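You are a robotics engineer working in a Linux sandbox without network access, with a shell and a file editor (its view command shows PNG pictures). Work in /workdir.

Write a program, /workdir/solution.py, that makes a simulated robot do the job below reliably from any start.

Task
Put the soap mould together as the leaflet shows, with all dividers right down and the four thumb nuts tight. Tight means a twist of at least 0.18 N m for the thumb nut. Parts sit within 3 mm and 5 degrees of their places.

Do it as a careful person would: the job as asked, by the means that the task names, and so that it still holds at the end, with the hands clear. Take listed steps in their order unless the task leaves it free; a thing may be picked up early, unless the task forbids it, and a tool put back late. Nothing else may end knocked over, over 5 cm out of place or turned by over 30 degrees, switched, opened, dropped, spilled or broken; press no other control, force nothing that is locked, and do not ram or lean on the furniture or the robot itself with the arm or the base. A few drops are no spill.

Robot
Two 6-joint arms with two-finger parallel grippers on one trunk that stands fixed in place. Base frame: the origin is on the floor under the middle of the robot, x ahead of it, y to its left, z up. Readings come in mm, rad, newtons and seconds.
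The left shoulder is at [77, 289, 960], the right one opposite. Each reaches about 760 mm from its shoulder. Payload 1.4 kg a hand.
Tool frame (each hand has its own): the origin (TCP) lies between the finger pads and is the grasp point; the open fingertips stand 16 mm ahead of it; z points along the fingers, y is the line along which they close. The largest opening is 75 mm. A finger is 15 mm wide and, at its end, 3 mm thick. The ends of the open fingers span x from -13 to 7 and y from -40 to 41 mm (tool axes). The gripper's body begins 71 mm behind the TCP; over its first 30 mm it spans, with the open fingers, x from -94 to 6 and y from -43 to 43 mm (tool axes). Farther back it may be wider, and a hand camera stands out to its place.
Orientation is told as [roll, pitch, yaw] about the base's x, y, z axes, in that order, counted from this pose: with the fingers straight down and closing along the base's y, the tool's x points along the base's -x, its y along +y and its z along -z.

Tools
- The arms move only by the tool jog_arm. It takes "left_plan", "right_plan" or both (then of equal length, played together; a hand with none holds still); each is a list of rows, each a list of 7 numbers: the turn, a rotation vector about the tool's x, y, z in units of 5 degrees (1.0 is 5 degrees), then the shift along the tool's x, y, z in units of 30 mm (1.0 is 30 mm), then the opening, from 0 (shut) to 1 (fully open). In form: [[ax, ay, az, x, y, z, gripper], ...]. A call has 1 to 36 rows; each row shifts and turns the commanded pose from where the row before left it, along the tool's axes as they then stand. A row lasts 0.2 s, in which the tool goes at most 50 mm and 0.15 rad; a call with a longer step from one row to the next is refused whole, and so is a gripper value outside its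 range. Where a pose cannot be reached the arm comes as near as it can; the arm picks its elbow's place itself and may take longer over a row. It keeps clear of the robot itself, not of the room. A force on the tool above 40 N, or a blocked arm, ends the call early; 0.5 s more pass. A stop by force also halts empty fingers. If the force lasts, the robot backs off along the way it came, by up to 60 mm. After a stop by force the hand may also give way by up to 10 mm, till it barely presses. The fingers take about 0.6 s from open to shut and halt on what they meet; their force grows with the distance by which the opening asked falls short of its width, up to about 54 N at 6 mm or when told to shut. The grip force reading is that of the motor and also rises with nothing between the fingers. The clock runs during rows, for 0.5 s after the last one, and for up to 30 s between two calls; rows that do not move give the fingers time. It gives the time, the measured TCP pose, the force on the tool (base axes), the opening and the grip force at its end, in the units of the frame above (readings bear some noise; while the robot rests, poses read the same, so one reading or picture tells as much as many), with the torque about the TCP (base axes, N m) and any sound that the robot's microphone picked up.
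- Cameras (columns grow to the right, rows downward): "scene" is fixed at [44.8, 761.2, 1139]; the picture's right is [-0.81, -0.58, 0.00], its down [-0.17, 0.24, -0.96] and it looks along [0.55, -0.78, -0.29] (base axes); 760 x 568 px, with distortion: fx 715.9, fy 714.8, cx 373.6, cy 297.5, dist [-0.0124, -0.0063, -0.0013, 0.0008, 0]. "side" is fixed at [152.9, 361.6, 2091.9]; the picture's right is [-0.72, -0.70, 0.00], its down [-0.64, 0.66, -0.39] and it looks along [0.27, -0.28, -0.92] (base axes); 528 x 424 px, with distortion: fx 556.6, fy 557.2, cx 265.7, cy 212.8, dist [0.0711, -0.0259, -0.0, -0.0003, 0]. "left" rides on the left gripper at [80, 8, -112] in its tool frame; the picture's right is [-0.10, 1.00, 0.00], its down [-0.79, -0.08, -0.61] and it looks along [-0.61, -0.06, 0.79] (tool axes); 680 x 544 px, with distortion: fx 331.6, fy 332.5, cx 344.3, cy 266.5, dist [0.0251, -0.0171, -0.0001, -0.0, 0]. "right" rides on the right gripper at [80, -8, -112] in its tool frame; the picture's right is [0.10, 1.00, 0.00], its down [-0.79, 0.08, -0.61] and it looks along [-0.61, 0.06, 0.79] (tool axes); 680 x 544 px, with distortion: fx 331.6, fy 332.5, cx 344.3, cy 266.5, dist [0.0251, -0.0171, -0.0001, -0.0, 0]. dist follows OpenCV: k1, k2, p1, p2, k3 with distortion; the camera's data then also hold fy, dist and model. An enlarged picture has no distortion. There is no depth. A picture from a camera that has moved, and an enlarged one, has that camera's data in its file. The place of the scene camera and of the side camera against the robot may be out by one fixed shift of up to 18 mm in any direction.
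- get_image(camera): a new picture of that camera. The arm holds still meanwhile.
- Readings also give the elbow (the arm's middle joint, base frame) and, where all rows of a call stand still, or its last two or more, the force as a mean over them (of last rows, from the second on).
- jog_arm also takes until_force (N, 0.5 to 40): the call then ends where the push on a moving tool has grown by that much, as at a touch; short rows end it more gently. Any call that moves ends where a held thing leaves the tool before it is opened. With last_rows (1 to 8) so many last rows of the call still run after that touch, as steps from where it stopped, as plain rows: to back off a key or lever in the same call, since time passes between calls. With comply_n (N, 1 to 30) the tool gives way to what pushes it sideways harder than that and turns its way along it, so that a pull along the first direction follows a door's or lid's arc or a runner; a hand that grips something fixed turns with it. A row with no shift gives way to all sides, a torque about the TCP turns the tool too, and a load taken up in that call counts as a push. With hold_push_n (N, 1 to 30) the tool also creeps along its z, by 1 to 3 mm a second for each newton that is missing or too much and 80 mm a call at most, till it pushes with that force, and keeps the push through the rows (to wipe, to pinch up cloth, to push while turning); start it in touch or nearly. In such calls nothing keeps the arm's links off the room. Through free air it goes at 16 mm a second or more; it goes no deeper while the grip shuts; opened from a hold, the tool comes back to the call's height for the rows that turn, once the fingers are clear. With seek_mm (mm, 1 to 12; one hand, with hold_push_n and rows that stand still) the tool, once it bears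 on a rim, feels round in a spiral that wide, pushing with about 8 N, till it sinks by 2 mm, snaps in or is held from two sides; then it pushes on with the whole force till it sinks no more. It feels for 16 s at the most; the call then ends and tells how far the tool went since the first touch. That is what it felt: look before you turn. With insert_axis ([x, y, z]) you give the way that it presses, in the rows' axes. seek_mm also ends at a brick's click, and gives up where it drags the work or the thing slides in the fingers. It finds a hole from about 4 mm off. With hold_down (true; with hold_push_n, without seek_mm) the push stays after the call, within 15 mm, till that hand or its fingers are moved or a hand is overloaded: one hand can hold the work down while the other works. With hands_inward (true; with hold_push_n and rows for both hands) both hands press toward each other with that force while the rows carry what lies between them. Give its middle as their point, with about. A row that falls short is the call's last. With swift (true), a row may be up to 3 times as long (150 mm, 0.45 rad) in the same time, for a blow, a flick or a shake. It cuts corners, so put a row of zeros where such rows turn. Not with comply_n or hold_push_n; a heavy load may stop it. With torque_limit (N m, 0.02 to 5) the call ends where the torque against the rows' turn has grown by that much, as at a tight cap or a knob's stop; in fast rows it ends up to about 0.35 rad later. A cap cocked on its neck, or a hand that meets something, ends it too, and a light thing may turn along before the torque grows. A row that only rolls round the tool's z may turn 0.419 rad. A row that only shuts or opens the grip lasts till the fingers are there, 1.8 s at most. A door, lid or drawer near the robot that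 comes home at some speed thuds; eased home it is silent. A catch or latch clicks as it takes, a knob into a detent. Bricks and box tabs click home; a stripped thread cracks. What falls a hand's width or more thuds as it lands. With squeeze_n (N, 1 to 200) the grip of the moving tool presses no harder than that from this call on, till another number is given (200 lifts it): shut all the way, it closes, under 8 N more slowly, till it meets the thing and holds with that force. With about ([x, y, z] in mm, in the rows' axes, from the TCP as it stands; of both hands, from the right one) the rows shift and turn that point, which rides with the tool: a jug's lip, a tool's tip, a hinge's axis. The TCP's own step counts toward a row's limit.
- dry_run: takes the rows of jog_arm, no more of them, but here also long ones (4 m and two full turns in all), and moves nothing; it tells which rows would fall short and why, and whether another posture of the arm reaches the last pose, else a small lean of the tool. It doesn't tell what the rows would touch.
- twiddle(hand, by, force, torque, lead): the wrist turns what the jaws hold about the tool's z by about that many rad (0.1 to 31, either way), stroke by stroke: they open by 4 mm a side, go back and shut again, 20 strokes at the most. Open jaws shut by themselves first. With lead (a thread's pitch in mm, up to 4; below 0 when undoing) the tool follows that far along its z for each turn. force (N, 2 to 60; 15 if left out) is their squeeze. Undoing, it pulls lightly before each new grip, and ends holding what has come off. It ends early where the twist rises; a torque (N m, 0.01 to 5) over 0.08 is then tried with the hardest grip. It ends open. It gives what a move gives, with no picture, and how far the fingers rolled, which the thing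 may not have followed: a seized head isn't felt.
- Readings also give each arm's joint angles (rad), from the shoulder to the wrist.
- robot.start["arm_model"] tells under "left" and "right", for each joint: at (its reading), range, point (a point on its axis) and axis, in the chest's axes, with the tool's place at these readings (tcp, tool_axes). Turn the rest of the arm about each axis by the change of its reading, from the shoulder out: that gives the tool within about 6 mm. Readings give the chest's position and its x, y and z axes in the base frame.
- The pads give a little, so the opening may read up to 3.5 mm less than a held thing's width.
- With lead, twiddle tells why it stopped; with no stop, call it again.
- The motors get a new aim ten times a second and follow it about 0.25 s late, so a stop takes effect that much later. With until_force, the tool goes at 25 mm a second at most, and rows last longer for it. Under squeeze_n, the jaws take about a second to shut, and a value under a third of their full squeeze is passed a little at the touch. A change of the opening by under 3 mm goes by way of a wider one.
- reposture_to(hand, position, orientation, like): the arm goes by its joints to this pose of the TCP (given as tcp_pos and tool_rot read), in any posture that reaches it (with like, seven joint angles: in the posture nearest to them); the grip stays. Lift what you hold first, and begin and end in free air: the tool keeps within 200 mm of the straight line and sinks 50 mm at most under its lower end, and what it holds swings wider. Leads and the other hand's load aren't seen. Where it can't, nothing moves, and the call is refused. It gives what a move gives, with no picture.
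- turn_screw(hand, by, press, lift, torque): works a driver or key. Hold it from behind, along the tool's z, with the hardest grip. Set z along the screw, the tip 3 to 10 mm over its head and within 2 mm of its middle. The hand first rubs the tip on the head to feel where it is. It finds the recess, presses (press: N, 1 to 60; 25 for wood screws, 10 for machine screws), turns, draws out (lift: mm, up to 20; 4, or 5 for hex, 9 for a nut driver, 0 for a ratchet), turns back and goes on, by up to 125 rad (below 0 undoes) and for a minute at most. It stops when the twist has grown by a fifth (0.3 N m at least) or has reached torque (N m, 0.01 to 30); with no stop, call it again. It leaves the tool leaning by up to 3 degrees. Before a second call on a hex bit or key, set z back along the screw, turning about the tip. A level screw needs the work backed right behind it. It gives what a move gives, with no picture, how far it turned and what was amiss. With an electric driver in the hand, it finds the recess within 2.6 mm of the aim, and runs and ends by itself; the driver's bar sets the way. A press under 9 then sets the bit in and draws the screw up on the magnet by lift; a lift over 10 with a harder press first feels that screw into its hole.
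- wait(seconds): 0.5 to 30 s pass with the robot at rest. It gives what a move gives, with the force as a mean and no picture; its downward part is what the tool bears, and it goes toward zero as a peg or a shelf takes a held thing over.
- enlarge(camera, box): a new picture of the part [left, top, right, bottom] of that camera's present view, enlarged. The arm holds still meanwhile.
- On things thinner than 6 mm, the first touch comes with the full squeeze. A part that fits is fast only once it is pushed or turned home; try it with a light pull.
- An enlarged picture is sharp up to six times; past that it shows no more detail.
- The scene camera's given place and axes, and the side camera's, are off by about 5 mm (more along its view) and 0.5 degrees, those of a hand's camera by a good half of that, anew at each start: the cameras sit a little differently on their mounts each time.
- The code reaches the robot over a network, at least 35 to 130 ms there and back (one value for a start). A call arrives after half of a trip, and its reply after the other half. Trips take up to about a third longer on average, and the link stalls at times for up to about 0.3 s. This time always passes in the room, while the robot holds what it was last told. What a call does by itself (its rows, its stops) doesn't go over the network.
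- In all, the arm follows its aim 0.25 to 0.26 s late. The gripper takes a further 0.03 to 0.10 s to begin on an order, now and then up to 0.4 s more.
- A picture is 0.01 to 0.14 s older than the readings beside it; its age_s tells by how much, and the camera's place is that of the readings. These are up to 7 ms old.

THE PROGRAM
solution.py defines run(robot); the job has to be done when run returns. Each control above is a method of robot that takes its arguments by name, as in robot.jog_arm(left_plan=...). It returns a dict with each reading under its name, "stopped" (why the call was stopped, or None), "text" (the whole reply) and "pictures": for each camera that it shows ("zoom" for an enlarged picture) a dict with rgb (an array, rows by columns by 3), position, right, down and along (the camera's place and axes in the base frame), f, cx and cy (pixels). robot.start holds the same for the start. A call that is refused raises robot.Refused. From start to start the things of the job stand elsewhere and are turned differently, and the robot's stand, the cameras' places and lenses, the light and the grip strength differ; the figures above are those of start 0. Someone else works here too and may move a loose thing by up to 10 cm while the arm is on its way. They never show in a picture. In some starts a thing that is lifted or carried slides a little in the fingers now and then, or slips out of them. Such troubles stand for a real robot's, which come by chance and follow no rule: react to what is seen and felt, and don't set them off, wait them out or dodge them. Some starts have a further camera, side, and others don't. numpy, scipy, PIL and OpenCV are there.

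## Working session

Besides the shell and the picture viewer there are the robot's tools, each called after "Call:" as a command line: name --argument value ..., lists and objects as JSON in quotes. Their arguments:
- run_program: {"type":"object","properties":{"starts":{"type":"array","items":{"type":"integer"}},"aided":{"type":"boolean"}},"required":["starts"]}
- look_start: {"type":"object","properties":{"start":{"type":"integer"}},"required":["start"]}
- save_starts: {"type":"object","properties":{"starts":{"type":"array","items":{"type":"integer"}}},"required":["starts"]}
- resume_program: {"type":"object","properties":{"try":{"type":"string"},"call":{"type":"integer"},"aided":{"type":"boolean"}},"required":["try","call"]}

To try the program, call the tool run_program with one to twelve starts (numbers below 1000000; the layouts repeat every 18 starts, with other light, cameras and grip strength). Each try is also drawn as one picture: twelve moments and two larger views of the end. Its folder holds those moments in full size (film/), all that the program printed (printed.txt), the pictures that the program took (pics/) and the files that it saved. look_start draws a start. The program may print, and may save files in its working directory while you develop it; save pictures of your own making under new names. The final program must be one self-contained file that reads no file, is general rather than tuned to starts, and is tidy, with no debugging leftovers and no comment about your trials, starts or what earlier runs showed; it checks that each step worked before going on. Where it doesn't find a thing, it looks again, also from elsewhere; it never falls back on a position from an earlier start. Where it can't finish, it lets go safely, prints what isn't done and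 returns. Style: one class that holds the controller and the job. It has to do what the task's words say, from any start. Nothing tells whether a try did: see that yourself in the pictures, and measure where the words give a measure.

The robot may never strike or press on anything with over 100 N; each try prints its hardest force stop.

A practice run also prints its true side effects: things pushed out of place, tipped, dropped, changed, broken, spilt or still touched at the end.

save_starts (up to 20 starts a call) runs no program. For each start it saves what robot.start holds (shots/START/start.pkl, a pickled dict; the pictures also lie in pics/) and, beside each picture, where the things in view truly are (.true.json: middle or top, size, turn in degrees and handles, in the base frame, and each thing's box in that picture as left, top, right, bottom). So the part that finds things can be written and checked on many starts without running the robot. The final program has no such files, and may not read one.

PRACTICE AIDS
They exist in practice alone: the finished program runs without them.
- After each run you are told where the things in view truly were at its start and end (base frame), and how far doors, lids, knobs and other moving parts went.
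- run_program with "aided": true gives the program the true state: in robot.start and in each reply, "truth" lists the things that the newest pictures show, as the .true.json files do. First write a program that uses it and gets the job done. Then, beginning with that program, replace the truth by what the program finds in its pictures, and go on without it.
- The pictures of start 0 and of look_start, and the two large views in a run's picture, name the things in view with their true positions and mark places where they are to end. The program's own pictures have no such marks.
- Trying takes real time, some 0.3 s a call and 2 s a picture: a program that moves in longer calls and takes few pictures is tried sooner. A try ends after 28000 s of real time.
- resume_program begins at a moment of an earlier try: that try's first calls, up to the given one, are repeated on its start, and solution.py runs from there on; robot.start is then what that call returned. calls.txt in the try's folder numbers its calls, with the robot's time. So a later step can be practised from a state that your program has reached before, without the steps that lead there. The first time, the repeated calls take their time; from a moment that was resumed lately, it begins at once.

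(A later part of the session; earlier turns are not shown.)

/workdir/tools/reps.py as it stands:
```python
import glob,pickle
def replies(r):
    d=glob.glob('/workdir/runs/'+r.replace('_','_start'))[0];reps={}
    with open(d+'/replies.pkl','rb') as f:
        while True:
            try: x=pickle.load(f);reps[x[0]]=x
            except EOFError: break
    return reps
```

Call:
run_program --starts '[36,39,40,43,44,45,46,47,48,49,50,51]'

```text
start 36: the program ran to its end; ended at 699 s after 314 calls; force stops 0; side effects: none; picture: runs/022_start36/film.png
truly, at the start (base frame, mm): mould base middle [584.0, 27.0, 779.0], turned -89.0 degrees; mould end middle [721.0, -286.0, 765.0], turned -136.0 degrees; mould side middle [650.0, 323.0, 766.0], turned -89.0 degrees; short divider middle [451.0, 265.0, 774.0], turned -89.0 degrees; mould end middle [585.0, -238.0, 766.0], turned -78.0 degrees; mould side middle [590.0, 322.0, 766.0], turned -89.0 degrees; short divider middle [457.0, -215.0, 774.0], turned -89.0 degrees; long divider middle [530.0, 321.0, 774.0], turned -89.0 degrees; thumb nut middle [527.0, -179.0, 755.0], turned -89.0 degrees; thumb nut middle [501.0, -227.0, 755.0], turned -116.0 degrees; thumb nut middle [527.0, -391.0, 755.0], turned 137.0 degrees; thumb nut middle [576.0, -446.0, 748.0], turned -110.0 degrees; mould kit board middle [554.0, 26.0, 752.0], turned -89.0 degrees
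truly, at the end (base frame, mm): mould base middle [460.0, 13.0, 779.0], turned -86.0 degrees; mould end middle [451.0, 134.0, 782.0], turned 4.0 degrees; mould side middle [474.0, 91.0, 808.0], turned 136.0 degrees; short divider middle [412.0, 265.0, 774.0], turned -86.0 degrees; mould end middle [469.0, -109.0, 782.0], turned -176.0 degrees; mould side middle [521.0, 15.0, 782.0], turned -86.0 degrees; short divider middle [446.0, -214.0, 774.0], turned -86.0 degrees; long divider middle [488.0, 325.0, 774.0], turned -86.0 degrees; thumb nut middle [513.0, -174.0, 755.0], turned -86.0 degrees; thumb nut middle [491.0, -224.0, 755.0], turned -113.0 degrees; thumb nut middle [526.0, -386.0, 755.0], turned 140.0 degrees; thumb nut middle [576.0, -446.0, 748.0], turned -110.0 degrees
Setback: the arm was stopped: stopped in row 14 (left hand): the held thing left the tool; the commanded pose is now the measured one
Setback: the arm was stopped: stopped in row 12 (left hand): the held thing left the tool; the commanded pose is now the measured one
Setback: the side has slipped
Setback: the arm was stopped: stopped in row 13 (left hand): the held thing left the tool; the commanded pose is now the measured one
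Setback: the arm was stopped: stopped in row 5 (left hand): the held thing left the tool; the commanded pose is now the measured one
Setback: the side cannot be found
Setback: the side cannot be found
Setback: the side cannot be found
Not in place: side, long divider, short divider, short divider, nut, nut, nut, nut
calls 314

start 39: the program ran to its end; ended at 1368 s after 642 calls; force stops 0; side effects: sm cross1 on the floor; sm long on the floor; picture: runs/022_start39/film.png
truly, at the start (base frame, mm): mould base middle [577.0, 39.0, 779.0], turned -91.0 degrees; mould end middle [678.0, -330.0, 766.0], turned -72.0 degrees; mould side middle [728.0, 307.0, 765.0], turned 3.0 degrees; short divider middle [450.0, 281.0, 774.0], turned -91.0 degrees; mould end middle [583.0, -256.0, 766.0], turned -91.0 degrees; mould side middle [481.0, 409.0, 766.0], turned 91.0 degrees; short divider middle [444.0, -199.0, 774.0], turned -91.0 degrees; long divider middle [531.0, 335.0, 774.0], turned -91.0 degrees; thumb nut middle [514.0, -165.0, 755.0], turned -91.0 degrees; thumb nut middle [510.0, -215.0, 755.0], turned -147.0 degrees; thumb nut middle [513.0, -285.0, 755.0], turned -91.0 degrees; thumb nut middle [458.0, -316.0, 755.0], turned 14.0 degrees
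truly, at the end (base frame, mm): mould base middle [478.0, -13.0, 779.0], turned -89.0 degrees; mould end middle [476.0, 109.0, 782.0], turned 1.0 degrees; mould side middle [418.0, -15.0, 782.0], turned 91.0 degrees; short divider middle [462.0, 365.0, 774.0], turned 120.0 degrees; mould end middle [480.0, -135.0, 782.0], turned -179.0 degrees; mould side middle [557.0, 14.0, 791.0], turned -77.0 degrees; short divider middle [504.0, -22.0, 2.0], turned 100.0 degrees; long divider middle [415.0, -104.0, 2.0], turned -39.0 degrees; thumb nut middle [515.0, -167.0, 755.0], turned -91.0 degrees; thumb nut middle [511.0, -217.0, 755.0], turned -147.0 degrees; thumb nut middle [514.0, -287.0, 755.0], turned -91.0 degrees; thumb nut middle [459.0, -318.0, 755.0], turned 14.0 degrees
Setback: the base is not where it was
Setback: the short divider does not go in
Setback: the short divider does not go in
Setback: the short divider does not go in
Setback: the short divider does not go in
Setback: the short divider does not go in
Setback: the short divider does not go in
Setback: the short divider does not go in
Not in place: short divider, nut, nut, nut, nut
calls 642

start 40: the program ran to its end; ended at 1633 s after 508 calls; force stops 0; side effects: none; picture: runs/022_start40/film.png
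truly, at the start (base frame, mm): mould base middle [525.0, -29.0, 779.0], turned -89.0 degrees; mould end middle [630.0, -426.0, 766.0], turned 61.0 degrees; mould side middle [672.0, 319.0, 750.0], turned -108.0 degrees; short divider middle [393.0, 210.0, 774.0], turned -89.0 degrees; mould end middle [616.0, -288.0, 766.0], turned -180.0 degrees; mould side middle [532.0, 266.0, 766.0], turned -89.0 degrees; short divider middle [397.0, -270.0, 774.0], turned -89.0 degrees; long divider middle [472.0, 266.0, 774.0], turned -89.0 degrees; thumb nut middle [441.0, -203.0, 755.0], turned 165.0 degrees; thumb nut middle [448.0, -278.0, 755.0], turned -127.0 degrees; thumb nut middle [420.0, -390.0, 755.0], turned -120.0 degrees; thumb nut middle [508.0, -405.0, 755.0], turned 47.0 degrees; mould kit board middle [495.0, -29.0, 752.0], turned -89.0 degrees
truly, at the end (base frame, mm): mould base middle [425.0, -5.0, 779.0], turned -88.0 degrees; mould end middle [420.0, 116.0, 782.0], turned 2.0 degrees; mould side middle [365.0, -8.0, 782.0], turned 92.0 degrees; short divider middle [424.0, 32.0, 790.0], turned 2.0 degrees; mould end middle [430.0, -126.0, 782.0], turned -178.0 degrees; mould side middle [486.0, -4.0, 782.0], turned -88.0 degrees; short divider middle [426.0, -44.0, 790.0], turned -178.0 degrees; long divider middle [425.0, -6.0, 790.0], turned 92.0 degrees; thumb nut middle [347.0, -128.0, 811.0], turned 169.0 degrees; thumb nut middle [511.0, -123.0, 811.0], turned -132.0 degrees; thumb nut middle [339.0, 114.0, 811.0], turned -90.0 degrees; thumb nut middle [503.0, 119.0, 811.0], turned 0.0 degrees; mould kit board middle [495.0, -29.0, 752.0], turned -89.0 degrees
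Setback: there is no free way for the right arm
Setback: the arm was stopped: stopped in row 21 (right hand): the held thing left the tool; the commanded pose is now the measured one
Setback: the arm was stopped: stopped in row 28 (right hand): the held thing left the tool; the commanded pose is now the measured one
The mould is assembled and its nuts are tight.
calls 508

start 43: the program ran to its end; ended at 1335 s after 474 calls; force stops 0; side effects: none; picture: runs/022_start43/film.png
truly, at the start (base frame, mm): mould base middle [531.0, -61.0, 779.0], turned -89.0 degrees; mould end middle [608.0, -391.0, 766.0], turned 80.0 degrees; mould side middle [619.0, 310.0, 766.0], turned -103.0 degrees; short divider middle [397.0, 177.0, 774.0], turned -89.0 degrees; mould end middle [545.0, -356.0, 766.0], turned -89.0 degrees; mould side middle [536.0, 234.0, 766.0], turned -89.0 degrees; short divider middle [404.0, -303.0, 774.0], turned -89.0 degrees; long divider middle [476.0, 233.0, 774.0], turned -89.0 degrees; thumb nut middle [483.0, -293.0, 755.0], turned -170.0 degrees; thumb nut middle [503.0, -340.0, 755.0], turned 162.0 degrees; thumb nut middle [499.0, -399.0, 755.0], turned 37.0 degrees; thumb nut middle [429.0, -434.0, 755.0], turned 140.0 degrees; mould kit board middle [501.0, -61.0, 752.0], turned -89.0 degrees
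truly, at the end (base frame, mm): mould base middle [426.0, -36.0, 779.0], turned -85.0 degrees; mould end middle [415.0, 84.0, 782.0], turned 5.0 degrees; mould side middle [366.0, -42.0, 782.0], turned 95.0 degrees; short divider middle [423.0, 0.0, 790.0], turned 5.0 degrees; mould end middle [437.0, -157.0, 782.0], turned -175.0 degrees; mould side middle [486.0, -32.0, 782.0], turned -85.0 degrees; short divider middle [430.0, -75.0, 790.0], turned -175.0 degrees; long divider middle [426.0, -37.0, 790.0], turned -85.0 degrees; thumb nut middle [483.0, -293.0, 755.0], turned -170.0 degrees; thumb nut middle [503.0, -340.0, 755.0], turned 162.0 degrees; thumb nut middle [334.0, 77.0, 811.0], turned 65.0 degrees; thumb nut middle [497.0, 92.0, 811.0], turned 155.0 degrees; mould kit board middle [500.0, -61.0, 752.0], turned -89.0 degrees
Setback: the end does not go in
Setback: the side lies otherwise than it seemed to
Setback: the side lies otherwise than it seemed to
Setback: the arm was stopped: stopped in row 17 (left hand): the held thing left the tool; the commanded pose is now the measured one
Setback: the arm was stopped: stopped in row 16 (left hand): the held thing left the tool; the commanded pose is now the measured one
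Setback: the arm was stopped: stopped in row 20 (right hand): the held thing left the tool; the commanded pose is now the measured one
Setback: the arm was stopped: stopped in row 25 (right hand): the held thing left the tool; the commanded pose is now the measured one
Setback: the arm was stopped: stopped in row 24 (right hand): the held thing left the tool; the commanded pose is now the measured one
Not in place: nut, nut, nut
calls 473

start 44: the program ran to its end; ended at 1701 s after 543 calls; force stops 0; side effects: none; picture: runs/022_start44/film.png
truly, at the start (base frame, mm): mould base middle [502.0, 104.0, 779.0], turned 170.0 degrees; mould end middle [530.0, -408.0, 760.0], turned 158.0 degrees; mould side middle [715.0, 411.0, 764.0], turned -139.0 degrees; short divider middle [406.0, 318.0, 774.0], turned -90.0 degrees; mould end middle [531.0, -234.0, 766.0], turned 95.0 degrees; mould side middle [546.0, 373.0, 766.0], turned -90.0 degrees; short divider middle [406.0, -162.0, 774.0], turned -90.0 degrees; long divider middle [486.0, 373.0, 774.0], turned -90.0 degrees; thumb nut middle [543.0, -101.0, 755.0], turned -156.0 degrees; thumb nut middle [476.0, -187.0, 755.0], turned -90.0 degrees; thumb nut middle [484.0, -263.0, 755.0], turned -166.0 degrees; thumb nut middle [476.0, -307.0, 755.0], turned -90.0 degrees; mould kit board middle [506.0, 78.0, 752.0], turned -90.0 degrees
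truly, at the end (base frame, mm): mould base middle [423.0, 70.0, 779.0], turned 94.0 degrees; mould end middle [415.0, 191.0, 782.0], turned 4.0 degrees; mould side middle [363.0, 65.0, 782.0], turned 93.0 degrees; short divider middle [425.0, 31.0, 790.0], turned -176.0 degrees; mould end middle [430.0, -52.0, 782.0], turned -176.0 degrees; mould side middle [483.0, 72.0, 782.0], turned -86.0 degrees; short divider middle [421.0, 106.0, 790.0], turned 4.0 degrees; long divider middle [423.0, 69.0, 790.0], turned 93.0 degrees; thumb nut middle [333.0, 185.0, 811.0], turned -121.0 degrees; thumb nut middle [497.0, 196.0, 811.0], turned -130.0 degrees; thumb nut middle [349.0, -56.0, 811.0], turned -156.0 degrees; thumb nut middle [513.0, -46.0, 811.0], turned -87.0 degrees; mould kit board middle [506.0, 78.0, 752.0], turned -90.0 degrees
Setback: the arm was stopped: stopped in row 17 (left hand): the held thing left the tool; the commanded pose is now the measured one
Setback: the arm was stopped: stopped in row 13 (right hand): the held thing left the tool; the commanded pose is now the measured one
Setback: the arm was stopped: stopped in row 29 (left hand): the held thing left the tool; the commanded pose is now the measured one
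The mould is assembled and its nuts are tight.
calls 543

start 45: the program ran to its end; ended at 898 s after 501 calls; force stops 0; side effects: none; picture: runs/022_start45/film.png
truly, at the start (base frame, mm): mould base middle [493.0, 77.0, 779.0], turned -90.0 degrees; mould end middle [652.0, -196.0, 764.0], turned -24.0 degrees; mould side middle [587.0, 387.0, 766.0], turned 158.0 degrees; short divider middle [363.0, 317.0, 774.0], turned -90.0 degrees; mould end middle [504.0, -218.0, 766.0], turned -90.0 degrees; mould side middle [302.0, 291.0, 760.0], turned -83.0 degrees; short divider middle [363.0, -163.0, 774.0], turned -90.0 degrees; long divider middle [443.0, 372.0, 774.0], turned -90.0 degrees; thumb nut middle [396.0, -128.0, 755.0], turned -179.0 degrees; thumb nut middle [455.0, -222.0, 755.0], turned 92.0 degrees; thumb nut middle [423.0, -274.0, 755.0], turned -96.0 degrees; thumb nut middle [431.0, -350.0, 755.0], turned 9.0 degrees; mould kit board middle [463.0, 77.0, 752.0], turned -90.0 degrees; soap mould leaflet middle [722.0, 98.0, 873.0], turned -90.0 degrees
truly, at the end (base frame, mm): mould base middle [399.0, 46.0, 779.0], turned -90.0 degrees; mould end middle [399.0, 168.0, 782.0], turned 0.0 degrees; mould side middle [339.0, 47.0, 782.0], turned 90.0 degrees; short divider middle [364.0, 317.0, 774.0], turned -90.0 degrees; mould end middle [400.0, -76.0, 782.0], turned 180.0 degrees; mould side middle [461.0, 47.0, 782.0], turned 90.0 degrees; short divider middle [554.0, -92.0, 749.0], turned -121.0 degrees; long divider middle [399.0, 47.0, 790.0], turned 90.0 degrees; thumb nut middle [397.0, -127.0, 755.0], turned -179.0 degrees; thumb nut middle [456.0, -221.0, 755.0], turned 92.0 degrees; thumb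 nut middle [424.0, -273.0, 755.0], turned -96.0 degrees; thumb nut middle [432.0, -349.0, 755.0], turned 9.0 degrees; mould kit board middle [464.0, 78.0, 752.0], turned -90.0 degrees
Setback: the side lies otherwise than it seemed to
Setback: the short divider does not go in
Setback: the short divider does not go in
Setback: the short divider does not go in
Setback: the short divider does not go in
Setback: the short divider does not go in
Setback: the short divider does not go in
Setback: the short divider does not go in
Not in place: short divider, short divider, nut, nut, nut, nut
calls 500

start 46: the program ran to its end; ended at 1613 s after 509 calls; force stops 0; side effects: none; picture: runs/022_start46/film.png
truly, at the start (base frame, mm): mould base middle [440.0, 83.0, 779.0], turned -91.0 degrees; mould end middle [436.0, -374.0, 763.0], turned -5.0 degrees; mould side middle [545.0, 375.0, 766.0], turned -89.0 degrees; short divider middle [346.0, 317.0, 774.0], turned -89.0 degrees; mould end middle [554.0, -229.0, 766.0], turned -141.0 degrees; mould side middle [485.0, 374.0, 766.0], turned -89.0 degrees; short divider middle [353.0, -163.0, 774.0], turned -89.0 degrees; long divider middle [425.0, 373.0, 774.0], turned -89.0 degrees; thumb nut middle [387.0, -120.0, 755.0], turned 165.0 degrees; thumb nut middle [414.0, -194.0, 755.0], turned 165.0 degrees; thumb nut middle [424.0, -247.0, 755.0], turned -89.0 degrees; thumb nut middle [381.0, -267.0, 755.0], turned 139.0 degrees; mould kit board middle [449.0, 79.0, 752.0], turned -89.0 degrees; soap mould leaflet middle [717.0, 78.0, 873.0], turned -90.0 degrees
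truly, at the end (base frame, mm): mould base middle [405.0, 63.0, 779.0], turned -90.0 degrees; mould end middle [406.0, 185.0, 782.0], turned 0.0 degrees; mould side middle [345.0, 63.0, 782.0], turned 90.0 degrees; short divider middle [406.0, 100.0, 790.0], turned 180.0 degrees; mould end middle [405.0, -58.0, 782.0], turned -180.0 degrees; mould side middle [466.0, 62.0, 782.0], turned -90.0 degrees; short divider middle [406.0, 25.0, 790.0], turned 180.0 degrees; long divider middle [406.0, 62.0, 790.0], turned 90.0 degrees; thumb nut middle [487.0, 184.0, 811.0], turned 119.0 degrees; thumb nut middle [323.0, 184.0, 811.0], turned -177.0 degrees; thumb nut middle [487.0, -58.0, 811.0], turned -88.0 degrees; thumb nut middle [323.0, -58.0, 811.0], turned 153.0 degrees; mould kit board middle [449.0, 79.0, 752.0], turned -89.0 degrees
Setback: the hand missed the nut
The mould is assembled and its nuts are tight.
calls 509

start 47: the program ran to its end; ended at 1756 s after 591 calls; force stops 0; side effects: none; picture: runs/022_start47/film.png
truly, at the start (base frame, mm): mould base middle [507.0, -30.0, 779.0], turned 0.0 degrees; mould end middle [658.0, -348.0, 765.0], turned -66.0 degrees; mould side middle [459.0, 296.0, 766.0], turned 93.0 degrees; short divider middle [413.0, 237.0, 774.0], turned -91.0 degrees; mould end middle [552.0, -363.0, 766.0], turned 97.0 degrees; mould side middle [682.0, 322.0, 764.0], turned 63.0 degrees; short divider middle [407.0, -243.0, 774.0], turned -91.0 degrees; long divider middle [493.0, 291.0, 774.0], turned -91.0 degrees; thumb nut middle [455.0, -187.0, 755.0], turned -51.0 degrees; thumb nut middle [465.0, -296.0, 755.0], turned -136.0 degrees; thumb nut middle [440.0, -373.0, 755.0], turned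 -70.0 degrees; thumb nut middle [491.0, -463.0, 748.0], turned -175.0 degrees; mould kit board middle [510.0, -4.0, 752.0], turned -91.0 degrees
truly, at the end (base frame, mm): mould base middle [419.0, 23.0, 779.0], turned -81.0 degrees; mould end middle [399.0, 144.0, 782.0], turned 9.0 degrees; mould side middle [359.0, 13.0, 782.0], turned 99.0 degrees; short divider middle [412.0, 60.0, 790.0], turned -170.0 degrees; mould end middle [438.0, -96.0, 782.0], turned -171.0 degrees; mould side middle [477.0, 34.0, 782.0], turned -81.0 degrees; short divider middle [424.0, -14.0, 790.0], turned -170.0 degrees; long divider middle [418.0, 23.0, 790.0], turned 99.0 degrees; thumb nut middle [519.0, -83.0, 811.0], turned -45.0 degrees; thumb nut middle [481.0, 156.0, 811.0], turned -168.0 degrees; thumb nut middle [319.0, 130.0, 811.0], turned -37.0 degrees; thumb nut middle [357.0, -109.0, 811.0], turned -63.0 degrees
Setback: a pose is out of the reach of the left arm
Setback: a pose is out of the reach of the left arm
solution.py:1693: RuntimeWarning: invalid value encountered in arccos
  self.note('reconsider', np.array([trial.merit for trial in trials]), np.array([np.degrees(np.arccos(trial.pose[2, 2])) for trial in trials]).astype(int))
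solution.py:1693: RuntimeWarning: invalid value encountered in cast
  self.note('reconsider', np.array([trial.merit for trial in trials]), np.array([np.degrees(np.arccos(trial.pose[2, 2])) for trial in trials]).astype(int))
Setback: the nut is not where it was
Setback: the nut does not go in
The mould is assembled and its nuts are tight.
calls 591

start 48: the program ran to its end; ended at 1489 s after 492 calls; force stops 0; side effects: none; picture: runs/022_start48/film.png
truly, at the start (base frame, mm): mould base middle [444.0, -31.0, 779.0], turned 178.0 degrees; mould end middle [593.0, -381.0, 766.0], turned 80.0 degrees; mould side middle [685.0, 331.0, 763.0], turned -139.0 degrees; short divider middle [356.0, 218.0, 774.0], turned -90.0 degrees; mould end middle [351.0, -459.0, 766.0], turned -124.0 degrees; mould side middle [496.0, 273.0, 766.0], turned -90.0 degrees; short divider middle [356.0, -262.0, 774.0], turned -90.0 degrees; long divider middle [436.0, 273.0, 774.0], turned -90.0 degrees; thumb nut middle [445.0, -208.0, 755.0], turned -14.0 degrees; thumb nut middle [426.0, -287.0, 755.0], turned -90.0 degrees; thumb nut middle [466.0, -358.0, 755.0], turned 171.0 degrees; thumb nut middle [509.0, -474.0, 752.0], turned 1.0 degrees; mould kit board middle [456.0, -22.0, 752.0], turned -90.0 degrees; soap mould leaflet middle [720.0, -2.0, 873.0], turned -92.0 degrees
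truly, at the end (base frame, mm): mould base middle [401.0, -18.0, 779.0], turned -92.0 degrees; mould end middle [395.0, -139.0, 782.0], turned 178.0 degrees; mould side middle [340.0, -14.0, 782.0], turned 88.0 degrees; short divider middle [402.0, 21.0, 790.0], turned -2.0 degrees; mould end middle [405.0, 104.0, 782.0], turned -2.0 degrees; mould side middle [461.0, -19.0, 782.0], turned -92.0 degrees; short divider middle [399.0, -54.0, 790.0], turned 178.0 degrees; long divider middle [400.0, -17.0, 790.0], turned 87.0 degrees; thumb nut middle [324.0, 106.0, 811.0], turned 19.0 degrees; thumb nut middle [488.0, 100.0, 811.0], turned -143.0 degrees; thumb nut middle [478.0, -142.0, 811.0], turned 166.0 degrees; thumb nut middle [509.0, -474.0, 752.0], turned 1.0 degrees; mould kit board middle [456.0, -22.0, 752.0], turned -90.0 degrees
Setback: the arm was stopped: stopped in row 30 (left hand): the held thing left the tool; the commanded pose is now the measured one
Setback: the arm was stopped: stopped in row 28 (right hand): the held thing left the tool; the commanded pose is now the measured one
Setback: the arm was stopped: stopped in row 23 (right hand): the held thing left the tool; the commanded pose is now the measured one
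Setback: the arm was stopped: stopped in row 21 (right hand): the held thing left the tool; the commanded pose is now the measured one
Setback: the arm was stopped: stopped in row 24 (right hand): the held thing left the tool; the commanded pose is now the measured one
Setback: the arm was stopped: stopped in row 21 (right hand): the held thing left the tool; the commanded pose is now the measured one
Setback: the arm was stopped: stopped in row 19 (right hand): the held thing left the tool; the commanded pose is now the measured one
Setback: the arm was stopped: stopped in row 19 (right hand): the held thing left the tool; the commanded pose is now the measured one
Not in place: nut, nut
calls 492

start 49: the program ran to its end; ended at 2402 s after 733 calls; force stops 0; side effects: none; picture: runs/022_start49/film.png
truly, at the start (base frame, mm): mould base middle [584.0, 6.0, 779.0], turned -89.0 degrees; mould end middle [704.0, -343.0, 766.0], turned -54.0 degrees; mould side middle [504.0, 305.0, 766.0], turned -88.0 degrees; short divider middle [449.0, 243.0, 774.0], turned -89.0 degrees; mould end middle [423.0, -222.0, 766.0], turned 86.0 degrees; mould side middle [588.0, 301.0, 766.0], turned -89.0 degrees; short divider middle [459.0, -237.0, 774.0], turned -89.0 degrees; long divider middle [528.0, 300.0, 774.0], turned -89.0 degrees; thumb nut middle [495.0, -218.0, 755.0], turned -121.0 degrees; thumb nut middle [553.0, -263.0, 755.0], turned 128.0 degrees; thumb nut middle [506.0, -371.0, 755.0], turned -163.0 degrees; thumb nut middle [602.0, -416.0, 755.0], turned 178.0 degrees; mould kit board middle [554.0, 5.0, 752.0], turned -89.0 degrees
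truly, at the end (base frame, mm): mould base middle [430.0, 24.0, 779.0], turned -87.0 degrees; mould end middle [422.0, 145.0, 782.0], turned 3.0 degrees; mould side middle [490.0, 27.0, 782.0], turned -86.0 degrees; short divider middle [427.0, 60.0, 790.0], turned 3.0 degrees; mould end middle [436.0, -98.0, 782.0], turned -177.0 degrees; mould side middle [369.0, 20.0, 782.0], turned 94.0 degrees; short divider middle [431.0, -14.0, 790.0], turned -177.0 degrees; long divider middle [429.0, 23.0, 790.0], turned 93.0 degrees; thumb nut middle [519.0, -92.0, 811.0], turned -115.0 degrees; thumb nut middle [504.0, 149.0, 811.0], turned 94.0 degrees; thumb nut middle [341.0, 140.0, 811.0], turned -131.0 degrees; thumb nut middle [355.0, -102.0, 815.0], turned 95.0 degrees
Setback: the side has turned in the fingers
Setback: the base is not where it was
Setback: the short divider does not go in
Setback: a pose is out of the reach of the right arm
Setback: a nut does not get tight
Setback: the arm was stopped: stopped in row 25 (left hand): the held thing left the tool; the commanded pose is now the measured one
Setback: the nut is not on its stud
Setback: the nut is not where it was
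Not in place: nut
calls 733

start 50: the program ran to its end; ended at 1419 s after 530 calls; force stops 0; side effects: none; picture: runs/022_start50/film.png
truly, at the start (base frame, mm): mould base middle [487.0, 91.0, 779.0], turned -90.0 degrees; mould end middle [639.0, -238.0, 764.0], turned 129.0 degrees; mould side middle [556.0, 386.0, 766.0], turned -90.0 degrees; short divider middle [356.0, 330.0, 774.0], turned -90.0 degrees; mould end middle [498.0, -204.0, 766.0], turned -90.0 degrees; mould side middle [496.0, 386.0, 766.0], turned -90.0 degrees; short divider middle [358.0, -150.0, 774.0], turned -90.0 degrees; long divider middle [436.0, 386.0, 774.0], turned -90.0 degrees; thumb nut middle [427.0, -89.0, 755.0], turned -9.0 degrees; thumb nut middle [389.0, -190.0, 755.0], turned 8.0 degrees; thumb nut middle [444.0, -229.0, 755.0], turned 35.0 degrees; thumb nut middle [453.0, -347.0, 751.0], turned -21.0 degrees; mould kit board middle [457.0, 91.0, 752.0], turned -90.0 degrees; soap mould leaflet middle [717.0, 88.0, 873.0], turned -89.0 degrees
truly, at the end (base frame, mm): mould base middle [416.0, 78.0, 779.0], turned -91.0 degrees; mould end middle [420.0, 199.0, 782.0], turned -2.0 degrees; mould side middle [356.0, 78.0, 782.0], turned 88.0 degrees; short divider middle [418.0, 114.0, 790.0], turned 178.0 degrees; mould end middle [413.0, -44.0, 782.0], turned 178.0 degrees; mould side middle [477.0, 75.0, 782.0], turned -92.0 degrees; short divider middle [415.0, 39.0, 790.0], turned 178.0 degrees; long divider middle [417.0, 76.0, 790.0], turned 88.0 degrees; thumb nut middle [501.0, 197.0, 811.0], turned -74.0 degrees; thumb nut middle [495.0, -45.0, 811.0], turned 73.0 degrees; thumb nut middle [337.0, 201.0, 811.0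], turned 71.0 degrees; thumb nut middle [452.0, -347.0, 751.0], turned -21.0 degrees; mould kit board middle [457.0, 91.0, 752.0], turned -90.0 degrees
Setback: the end does not go in
Setback: the hand missed the nut
Setback: the nut cannot be reached
Setback: the nut cannot be reached
Setback: the nut cannot be reached
Setback: the nut cannot be reached
Setback: the nut cannot be reached
Setback: the nut cannot be reached
Not in place: nut
calls 530

start 51: the program ran to its end; ended at 171 s after 64 calls; force stops 0; side effects: none; picture: runs/022_start51/film.png
truly, at the start (base frame, mm): mould base middle [574.0, 87.0, 779.0], turned -90.0 degrees; mould end middle [629.0, -308.0, 766.0], turned 93.0 degrees; mould side middle [708.0, 438.0, 760.0], turned -88.0 degrees; short divider middle [444.0, 326.0, 774.0], turned -90.0 degrees; mould end middle [476.0, -361.0, 765.0], turned -89.0 degrees; mould side middle [584.0, 382.0, 766.0], turned -90.0 degrees; short divider middle [444.0, -154.0, 774.0], turned -90.0 degrees; long divider middle [524.0, 381.0, 774.0], turned -90.0 degrees; thumb nut middle [514.0, -119.0, 755.0], turned -90.0 degrees; thumb nut middle [533.0, -177.0, 755.0], turned -109.0 degrees; thumb nut middle [514.0, -239.0, 755.0], turned -90.0 degrees; thumb nut middle [521.0, -362.0, 752.0], turned -5.0 degrees; mould kit board middle [544.0, 86.0, 752.0], turned -90.0 degrees
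truly, at the end (base frame, mm): mould base middle [473.0, 68.0, 779.0], turned -89.0 degrees; mould end middle [625.0, -310.0, 757.0], turned 91.0 degrees; mould side middle [708.0, 438.0, 760.0], turned -88.0 degrees; short divider middle [444.0, 326.0, 774.0], turned -90.0 degrees; mould end middle [570.0, -185.0, 766.0], turned 91.0 degrees; mould side middle [584.0, 382.0, 766.0], turned -90.0 degrees; short divider middle [444.0, -154.0, 774.0], turned -90.0 degrees; long divider middle [524.0, 381.0, 774.0], turned -90.0 degrees; thumb nut middle [514.0, -119.0, 755.0], turned -90.0 degrees; thumb nut middle [533.0, -177.0, 755.0], turned -109.0 degrees; thumb nut middle [514.0, -239.0, 755.0], turned -90.0 degrees; thumb nut middle [521.0, -362.0, 752.0], turned -5.0 degrees; mould kit board middle [544.0, 86.0, 752.0], turned -90.0 degrees
Setback: the hand missed the end
Setback: there is no free way for the right arm
Setback: there is no free way for the right arm
Setback: there is no free way for the right arm
Setback: there is no free way for the right arm
Setback: there is no free way for the right arm
Setback: there is no free way for the right arm
Setback: there is no free way for the right arm
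Not in place: end, end, side, side, long divider, short divider, short divider, nut, nut, nut, nut
calls 64
```

```bash
cd /workdir; cat > tools/t37.py <<'EOF'
import sys,glob
from reps import replies
import numpy as np
for d in sorted(glob.glob('/workdir/runs/%s_start*'%sys.argv[1])):
    r=sys.argv[1]+'_'+d.split('start')[1];R=replies(r);L=[l for l in open(d+'/log.txt')]
    for n,k,a,rp in R.values():
        if rp.get('stopped') and 'left the tool' in rp['stopped']:
            h='left' if '(left' in rp['stopped'] else 'right';prev=[R[m][3] for m in range(n-1,0,-1) if h+'_gripper_width' in R[m][3]][0]
            plan=[l.split() for l in L if ' plan ' in l and int(l.split()[0])<n][-1]
            print(r,n,h[0],plan[3],'rows',len(a[h+'_plan']),rp['stopped'].split('(')[0][11:],'op',round(a[h+'_plan'][-1][6],2),{x:y for x,y in a.items() if 'plan' not in x},'w',prev[h+'_gripper_width'],'->',rp[h+'_gripper_width'],'g',prev[h+'_grasp_force'],rp[h+'_grasp_force'],np.round(rp[h+'_tcp_pos']),[l[:60] for l in rp['text'].split('\n') if 'sound' in l or 'heard' in l])
EOF
cd tools; python3 t37.py 022
```

```text
022_36 104 l side rows 14 row 14  op 0.0 {} w 15.3 -> 0.0 g 3.5 29.2 [591. 312. 812.] []
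022_36 178 l side rows 14 row 12  op 0.0 {} w 17.7 -> 13.6 g 5.9 5.1 [639. 317. 792.] []
022_36 181 l side rows 10 row 6  op 0.0 {} w 13.6 -> 11.6 g 4.6 0.0 [638. 317. 827.] []
022_36 210 l side rows 14 row 13  op 0.0 {} w 17.7 -> 1.0 g 9.1 0.1 [635. 312. 798.] []
022_36 239 l side rows 10 row 5  op 0.0 {} w 10.9 -> 0.0 g 39.8 41.2 [454.  52. 875.] []
022_40 412 r nut rows 30 row 21  op 0.0 {'squeeze_n': 8} w 36.5 -> 4.6 g 0.0 0.0 [ 526. -116.  834.] []
022_40 484 r nut rows 29 row 28  op 0.0 {'squeeze_n': 8} w 36.7 -> 16.1 g 0.1 0.1 [ 332. -106.  830.] []
022_43 355 l nut rows 19 row 17  op 0.0 {'squeeze_n': 8} w 36.5 -> 24.7 g 0.2 15.1 [512.  90. 813.] []
022_43 366 l nut rows 20 row 16  op 0.0 {'squeeze_n': 8} w 36.5 -> 25.0 g 0.0 11.8 [506.  97. 817.] []
022_43 449 r nut rows 31 row 20  op 0.0 {'squeeze_n': 8} w 37.4 -> 12.0 g 0.1 5.7 [342. 102. 829.] []
022_43 457 r nut rows 31 row 25  op 0.0 {'squeeze_n': 8} w 36.5 -> 10.1 g 0.1 0.0 [347.  93. 829.] []
022_43 469 r nut rows 31 row 24  op 0.0 {'squeeze_n': 8} w 37.0 -> 20.9 g 0.1 10.6 [341.  94. 829.] []Traceback (most recent call last):
  File "/workdir/tools/t37.py", line 10, in <module>
    print(r,n,h[0],plan[3],'rows',len(a[h+'_plan']),rp['stopped'].split('(')[0][11:],'op',round(a[h+'_plan'][-1][6],2),{x:y for x,y in a.items() if 'plan' not in x},'w',prev[h+'_gripper_width'],'->',rp[h+'_gripper_width'],'g',prev[h+'_grasp_force'],rp[h+'_grasp_force'],np.round(rp[h+'_tcp_pos']),[l[:60] for l in rp['text'].split('\n') if 'sound' in l or 'heard' in l])
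                                      ~^^^^^^^^^^^
KeyError: 'right_plan'
```

```bash
cd /workdir && python3 tools/ctx.py 022_40 392 424 | cut -c1-190; python3 tools/ctx.py 022_43 346 358 | cut -c1-190
```

```text
392 1164 r 30 op0 8 -> [ 509 -116  831] w 25.3 g 10.9 F [-12  -7   1] 
      392 stroke 25.3 0.06 [ 1.4 -0.74 -0.94]
393 1170 r 30 op37  -> [ 511 -122  831] w 37.2 g 0.0 F [-11  -2  -1] 
394 1178 r 30 op0 8 -> [ 509 -116  829] w 24.6 g 3.4 F [-12  -5   0] 
      394 stroke 24.6 0.07 [ 1.32 -0.86 -2.21]
395 1184 r 30 op37  -> [ 510 -121  830] w 36.5 g 0.1 F [-11  -2   0] 
396 1192 r 30 op0 8 -> [ 509 -116  829] w 25.3 g 10.0 F [-11  -6   1] 
      396 stroke 25.3 0.12 [ 1.01 -0.78 -1.65]
397 1199 r 30 op37  -> [ 511 -122  830] w 37.2 g 0.1 F [-13  -4   0] 
398 1206 r 30 op0 8 -> [ 509 -115  829] w 24.6 g 5.8 F [-11  -5   1] 
      398 stroke 24.6 0.11 [-0.12 -0.85 -1.11]
399 1211 r 19 op37  -> [ 509 -119  832] w 36.5 g 0.0 F [-10  -3   0] 
      400 look right ba 0.89/53
      400 nut 2.74 (0.85, 33) [414.09 -9.77] -1.54
401 1215 r 14 op37  -> [ 511 -124  828] w 36.5 g 0.0 F [-11  -4   0] 
402 1222 r 30 op0 8 -> [ 509 -114  828] w 25.3 g 10.4 F [-12  -5   0] 
      402 stroke 25.3 0.1 [-1.17 -1.18 -1.86]
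403 1229 r 30 op37  -> [ 512 -122  828] w 37.2 g 0.0 F [-12  -3  -1] 
404 1237 r 30 op0 8 -> [ 510 -114  828] w 24.6 g 6.1 F [-8 -5  0] 
      404 stroke 24.6 0.1 [-0.44 -0.32 -0.69]
405 1244 r 30 op37  -> [ 512 -122  828] w 36.5 g 0.1 F [-11  -3   0] 
406 1251 r 30 op0 8 -> [ 510 -115  827] w 25.3 g 11.3 F [-12  -5   0] 
      406 stroke 25.3 0.11 [ 0.24 -0.54 -1.08]
407 1258 r 30 op37  -> [ 510 -122  828] w 37.2 g 0.0 F [-11  -3   0] 
408 1266 r 30 op0 8 -> [ 510 -116  827] w 24.6 g 6.0 F [-12  -8   0] 
      408 stroke 24.6 0.07 [ 1.3 -0.18 -0.86]
409 1273 r 30 op37  -> [ 512 -122  827] w 36.5 g 0.2 F [-13  -3  -1] 
410 1280 r 30 op0 8 -> [ 510 -117  827] w 24.8 g 7.1 F [-12  -6   0] 
      410 stroke 24.8 0.11 [ 2.26 -0.06 -0.71]
411 1287 r 30 op37  -> [ 512 -122  827] w 36.5 g 0.0 F [-12  -3   0] 
412 1293 r 30 op0 8 -> [ 526 -116  834] w 4.6 g 0.0 F [0 0 0] stopped in row 21 (right hand): the held thing left the tool
413 reposture_to
414 reposture_to
      414 SETBACK the arm was stopped: stopped in row 21 (right hand): the held thing left the tool; the commanded pose is now the measured one
415 1297 r 9 op0  -> [ 526 -118  884] w 0.0 g 27.7 F [ 0  0 -4] 
416 1299 r 6 op43  -> [ 509 -121  868] w 43.3 g 0.0 F [11  4  0] 
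      417 look right ba 0.93/76
      417 nut 0.37 (0.88, 32) [413.92 -9.71] -1.55
418 1302 r 10 op43  -> [ 507 -118  826] w 43.3 g 0.0 F [ 0 -2  4] 
419 1306 r 17 op37  -> [ 510 -125  825] w 36.3 g 0.1 F [-12  -3  -1] 
420 1314 r 30 op0 8 -> [ 508 -112  825] w 25.6 g 9.2 F [-11  -5   0] 
      420 stroke 25.6 0.16 [-3.17 -1.53 -1.2 ]
421 1321 r 30 op37  -> [ 512 -125  825] w 36.5 g 0.0 F [-13  -4   0] 
422 1328 r 30 op0 8 -> [ 509 -118  825] w 25.5 g 8.6 F [-12  -6   0] 
      422 stroke 25.5 0.21 [ 3.35 -0.3 -2.03]
423 1333 r 19 op37  -> [ 509 -122  827] w 37.4 g 0.0 F [-9 -1 -1] 
      424 look right ba 0.88/54
      424 nut 0.12 (0.92, 33) [414.09 -9.39] -1.55
346 841 l 18 op37  -> [504  94 815] w 36.5 g 0.1 F [-13   7  -1] 
347 846 l 19 op0 8 -> [510  89 817] w 24.2 g 7.2 F [-11   4  -1] 
      347 stroke 24.2 0.1 [ 9.9 2.56 -4.81]
348 850 l 18 op37  -> [504  94 814] w 37.2 g 0.2 F [-11   7   0] 
349 856 l 19 op0 8 -> [510  87 817] w 23.3 g 4.1 F [-12   4   0] 
      349 stroke 23.3 0.08 [11.4 2.04 -4.46]
350 860 l 18 op37  -> [505  94 814] w 37.2 g 0.3 F [-12   8   0] 
351 868 l 19 op0 8 -> [509  96 817] w 24.7 g 7.5 F [-10   4   0] 
      351 stroke 24.7 0.17 [ 2.78 1.65 -4.68]
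352 872 l 18 op37  -> [504  94 813] w 36.5 g 0.3 F [-11   8   1] 
353 877 l 19 op0 8 -> [508  97 817] w 24.7 g 7.9 F [-12   4   1] 
      353 stroke 24.7 0.11 [ 1.13 0.68 -4.73]
354 882 l 19 op37  -> [505  94 813] w 36.5 g 0.2 F [-12   7  -1] 
355 886 l 19 op0 8 -> [512  90 813] w 24.7 g 15.1 F [-2  2  0] stopped in row 17 (left hand): the held thing left the tool;
356 reposture_to
357 reposture_to
      357 SETBACK the arm was stopped: stopped in row 17 (left hand): the held thing left the tool; the commanded pose is now the measured one
358 889 l 2 op36  -> [512  89 813] w 36.2 g 0.0 F [0 1 0] 
```

```bash
cd /workdir && python3 tools/ctx.py 022_36 88 108 | cut -c1-170; echo; python3 tools/ctx.py 022_51 25 64 | cut -c1-170 | grep -v "look\|  end \|  nut\|  side\|divider"
```

```text
88 217 l 9 op0  -> [482 137 793] w 21.8 g 53.9 F [-2 -2  5] 
      88 lowered [-5 -5] [0. 0. 0.] [[0.8, -1.4, -0.3], [0.8, -1.4, 0.3]]
89 218 l 2 op36  -> [482 136 793] w 35.7 g 0.1 F [ 3 -1  0] 
90 220 l 7 op36  -> [472 136 837] w 35.7 g 0.1 F [ 0  1 -4] 
      91 look left ba 0.98/246
      91 seen [[0.6, -0.7, -0.5], [0.6, -1.1, 0.2]] [ 0.7 -0.85 -0.14 -0. 0. 0. ]
      91 plan side left True 4.7 3.2 [ 0. 0. 13.] -0.41
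92 228 r 24 op0  -> [ 301 -329 1000] w 0.0 g 36.4 F [-1  2 -5] 
93 233 l 21 op33  -> [581 342 826] w 33.7 g 0.1 F [-11  -4   1] 
      94 look left
95 236 l 8 op33  -> [585 336 809] w 33.7 g 0.0 F [-13  -3   2] 
96 237 l 4 op33  -> [584 340 833] w 33.7 g 0.1 F [ 0 -1 -4] 
97 239 l 9 op33  -> [585 335 807] w 33.7 g 0.1 F [-11  -4   2] 
98 241 l 5 op33  -> [585 341 833] w 33.7 g 0.1 F [-1 -2 -3] 
99 244 l 10 op33  -> [578 333 802] w 33.7 g 0.0 F [-3  0  3] 
100 246 l 8 op33  -> [591 320 785] w 33.7 g 0.1 F [-10  -2   3] 
101 247 l 2 op0 5 -> [591 321 786] w 20.7 g 0.1 F [-6 -3  0] 
102 248 l 2 op0 5 -> [591 321 786] w 15.3 g 3.7 F [-4  0  0] 
103 249 l 2 op0 5 -> [591 321 786] w 15.3 g 3.5 F [-4 -1  1] 
      103 gripped 15.3 [ 0.67 0.38 0.78 -0. 0. -0. ]
104 253 l 14 op0  -> [591 312 812] w 0.0 g 29.2 F [1 0 0] stopped in row 14 (left hand): the held thing left the tool;
105 reposture_to
106 reposture_to
      106 SETBACK the arm was stopped: stopped in row 14 (left hand): the held thing left the tool; the commanded pose is now the measured one
107 257 l 10 op0  -> [594 313 876] w 0.0 g 30.0 F [ 1  0 -4] 
108 263 l 26 op0  -> [ 332  130 1044] w 0.0 g 29.6 F [ 6 -3  3] 
108 263 r 26 op0  -> [ 329 -130 1040] w 0.0 g 36.7 F [-5 -4 -6] 

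      25 plan end right True 1.0 1.6 [ 0. -0. -7.] -0.20
26 70 l 16 op26  -> [ 300  329 1001] w 26.5 g 0.1 F [ 5 -2  3] 
27 76 r 27 op42  -> [ 625 -299  840] w 41.6 g 0.0 F [-11   0   0] 
29 78 r 10 op42  -> [ 638 -302  820] w 41.6 g 0.0 F [-15   1   0] 
30 81 r 9 op42  -> [ 650 -305  797] w 41.6 g 0.8 F [-7  2  4] 
31 82 r 2 op0 200 -> [ 655 -305  811] w 0.0 g 39.2 F [-14   0   0] 
      31 gripped 0.0 [ 0.36 15.58 -9.67 -0.06 0. 0.01]
32 83 r 2 op42  -> [ 655 -305  813] w 42.1 g 0.1 F [-11   0  -2] 
33 85 r 7 op42  -> [ 641 -299  859] w 42.1 g 0.2 F [ 2  0 -3] 
      33 SETBACK the hand missed the end
34 87 r 7 op42  -> [ 631 -300  894] w 42.1 g 0.0 F [-10   0  -8] 
35 95 l 33 op0  -> [380 190 959] w 0.0 g 0.0 F [-6  3 -3] 
35 95 r 33 op0  -> [ 372 -193  962] w 0.0 g 38.1 F [7 2 2] 
38 101 l 25 op0  -> [399 250 991] w 0.0 g 0.0 F [ 7 -2  2] 
38 101 r 25 op0  -> [ 399 -253  990] w 0.0 g 38.4 F [6 2 3] 
41 105 l 13 op0  -> [ 419  369 1018] w 0.0 g 0.1 F [-8 -3 -5] 
41 105 r 13 op0  -> [ 419 -370 1019] w 0.0 g 38.3 F [-8  3 -4] 
44 109 l 15 op0  -> [ 330  131 1040] w 0.0 g 0.0 F [ 5 -2  3] 
44 109 r 15 op0  -> [ 330 -133 1041] w 0.0 g 38.3 F [7 3 4] 
      46 trials end 0.76 [ 602.5 -317.5] [0.67 0.65]
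      46 trials end 0.75 [ 615. -320.] [0.81 0.93]
      46 found end 0.93
      46 trials nut 0.62 [550. 282.5] [0.45 0.4 ]
      46 trials nut 0.44 [ 450. -100.] [0.45 0.4 0.17 0.13]
      46 trials nut 0.40 [ 507.5 -380. ] [0.45 0.4 0.17 0.13 0.41 0.37]
      46 trials nut 0.40 [630. 305.] [0.45 0.4 0.17 0.13 0.41 0.37 0.34 0.28]
      46 plan end right False 2.5 0.0 [0. 0. 7.] -0.20
47 120 l 16 op0  -> [ 300  329 1001] w 0.0 g 0.1 F [ 6 -1  4] 
48 125 r 23 op40  -> [ 478 -363  833] w 40.0 g 0.1 F [0 1 3] 
50 127 r 9 op40  -> [ 478 -365  813] w 40.0 g 0.1 F [1 1 3] 
51 129 r 5 op40  -> [ 480 -360  835] w 40.0 g 0.0 F [ 1 -1 -4] 
52 131 r 8 op40  -> [ 481 -364  815] w 40.0 g 0.0 F [1 1 3] 
53 134 r 9 op40  -> [ 480 -368  787] w 40.0 g 0.0 F [0 1 3] 
54 135 r 2 op0 200 -> [ 480 -367  789] w 21.6 g 51.4 F [-3  0  0] 
      54 gripped 21.6 [ 1.23 -0.56 0.35 0. 0. -0. ]
55 137 r 7 op0  -> [ 482 -367  825] w 21.6 g 51.4 F [ 0 -1 -5] 
      55 SETBACK there is no free way for the right arm
56 140 r 10 op0  -> [ 481 -367  886] w 21.6 g 50.2 F [ 0  0 -6] 
      56 SETBACK there is no free way for the right arm
      56 SETBACK there is no free way for the right arm
      56 SETBACK there is no free way for the right arm
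      56 SETBACK there is no free way for the right arm
      56 SETBACK there is no free way for the right arm
      56 SETBACK there is no free way for the right arm
57 153 r 36 op0  -> [ 506 -209  975] w 21.6 g 51.5 F [-13  -2  -6] 
58 157 r 13 op0  -> [ 574 -180  821] w 21.6 g 50.3 F [-13  -4  -1] 
59 159 r 10 op0  -> [ 573 -183  788] w 21.6 g 51.2 F [2 0 5] 
60 160 r 2 op40  -> [ 574 -184  790] w 39.8 g 0.1 F [0 0 0] 
61 162 r 7 op40  -> [ 575 -195  838] w 39.8 g 0.1 F [ 4  1 -3] 
63 165 r 9 op40  -> [ 581 -193  892] w 39.8 g 0.0 F [-15  -3  -3] 
64 171 r 28 op40  -> [ 302 -334  999] w 39.8 g 0.0 F [6 0 4] 
```

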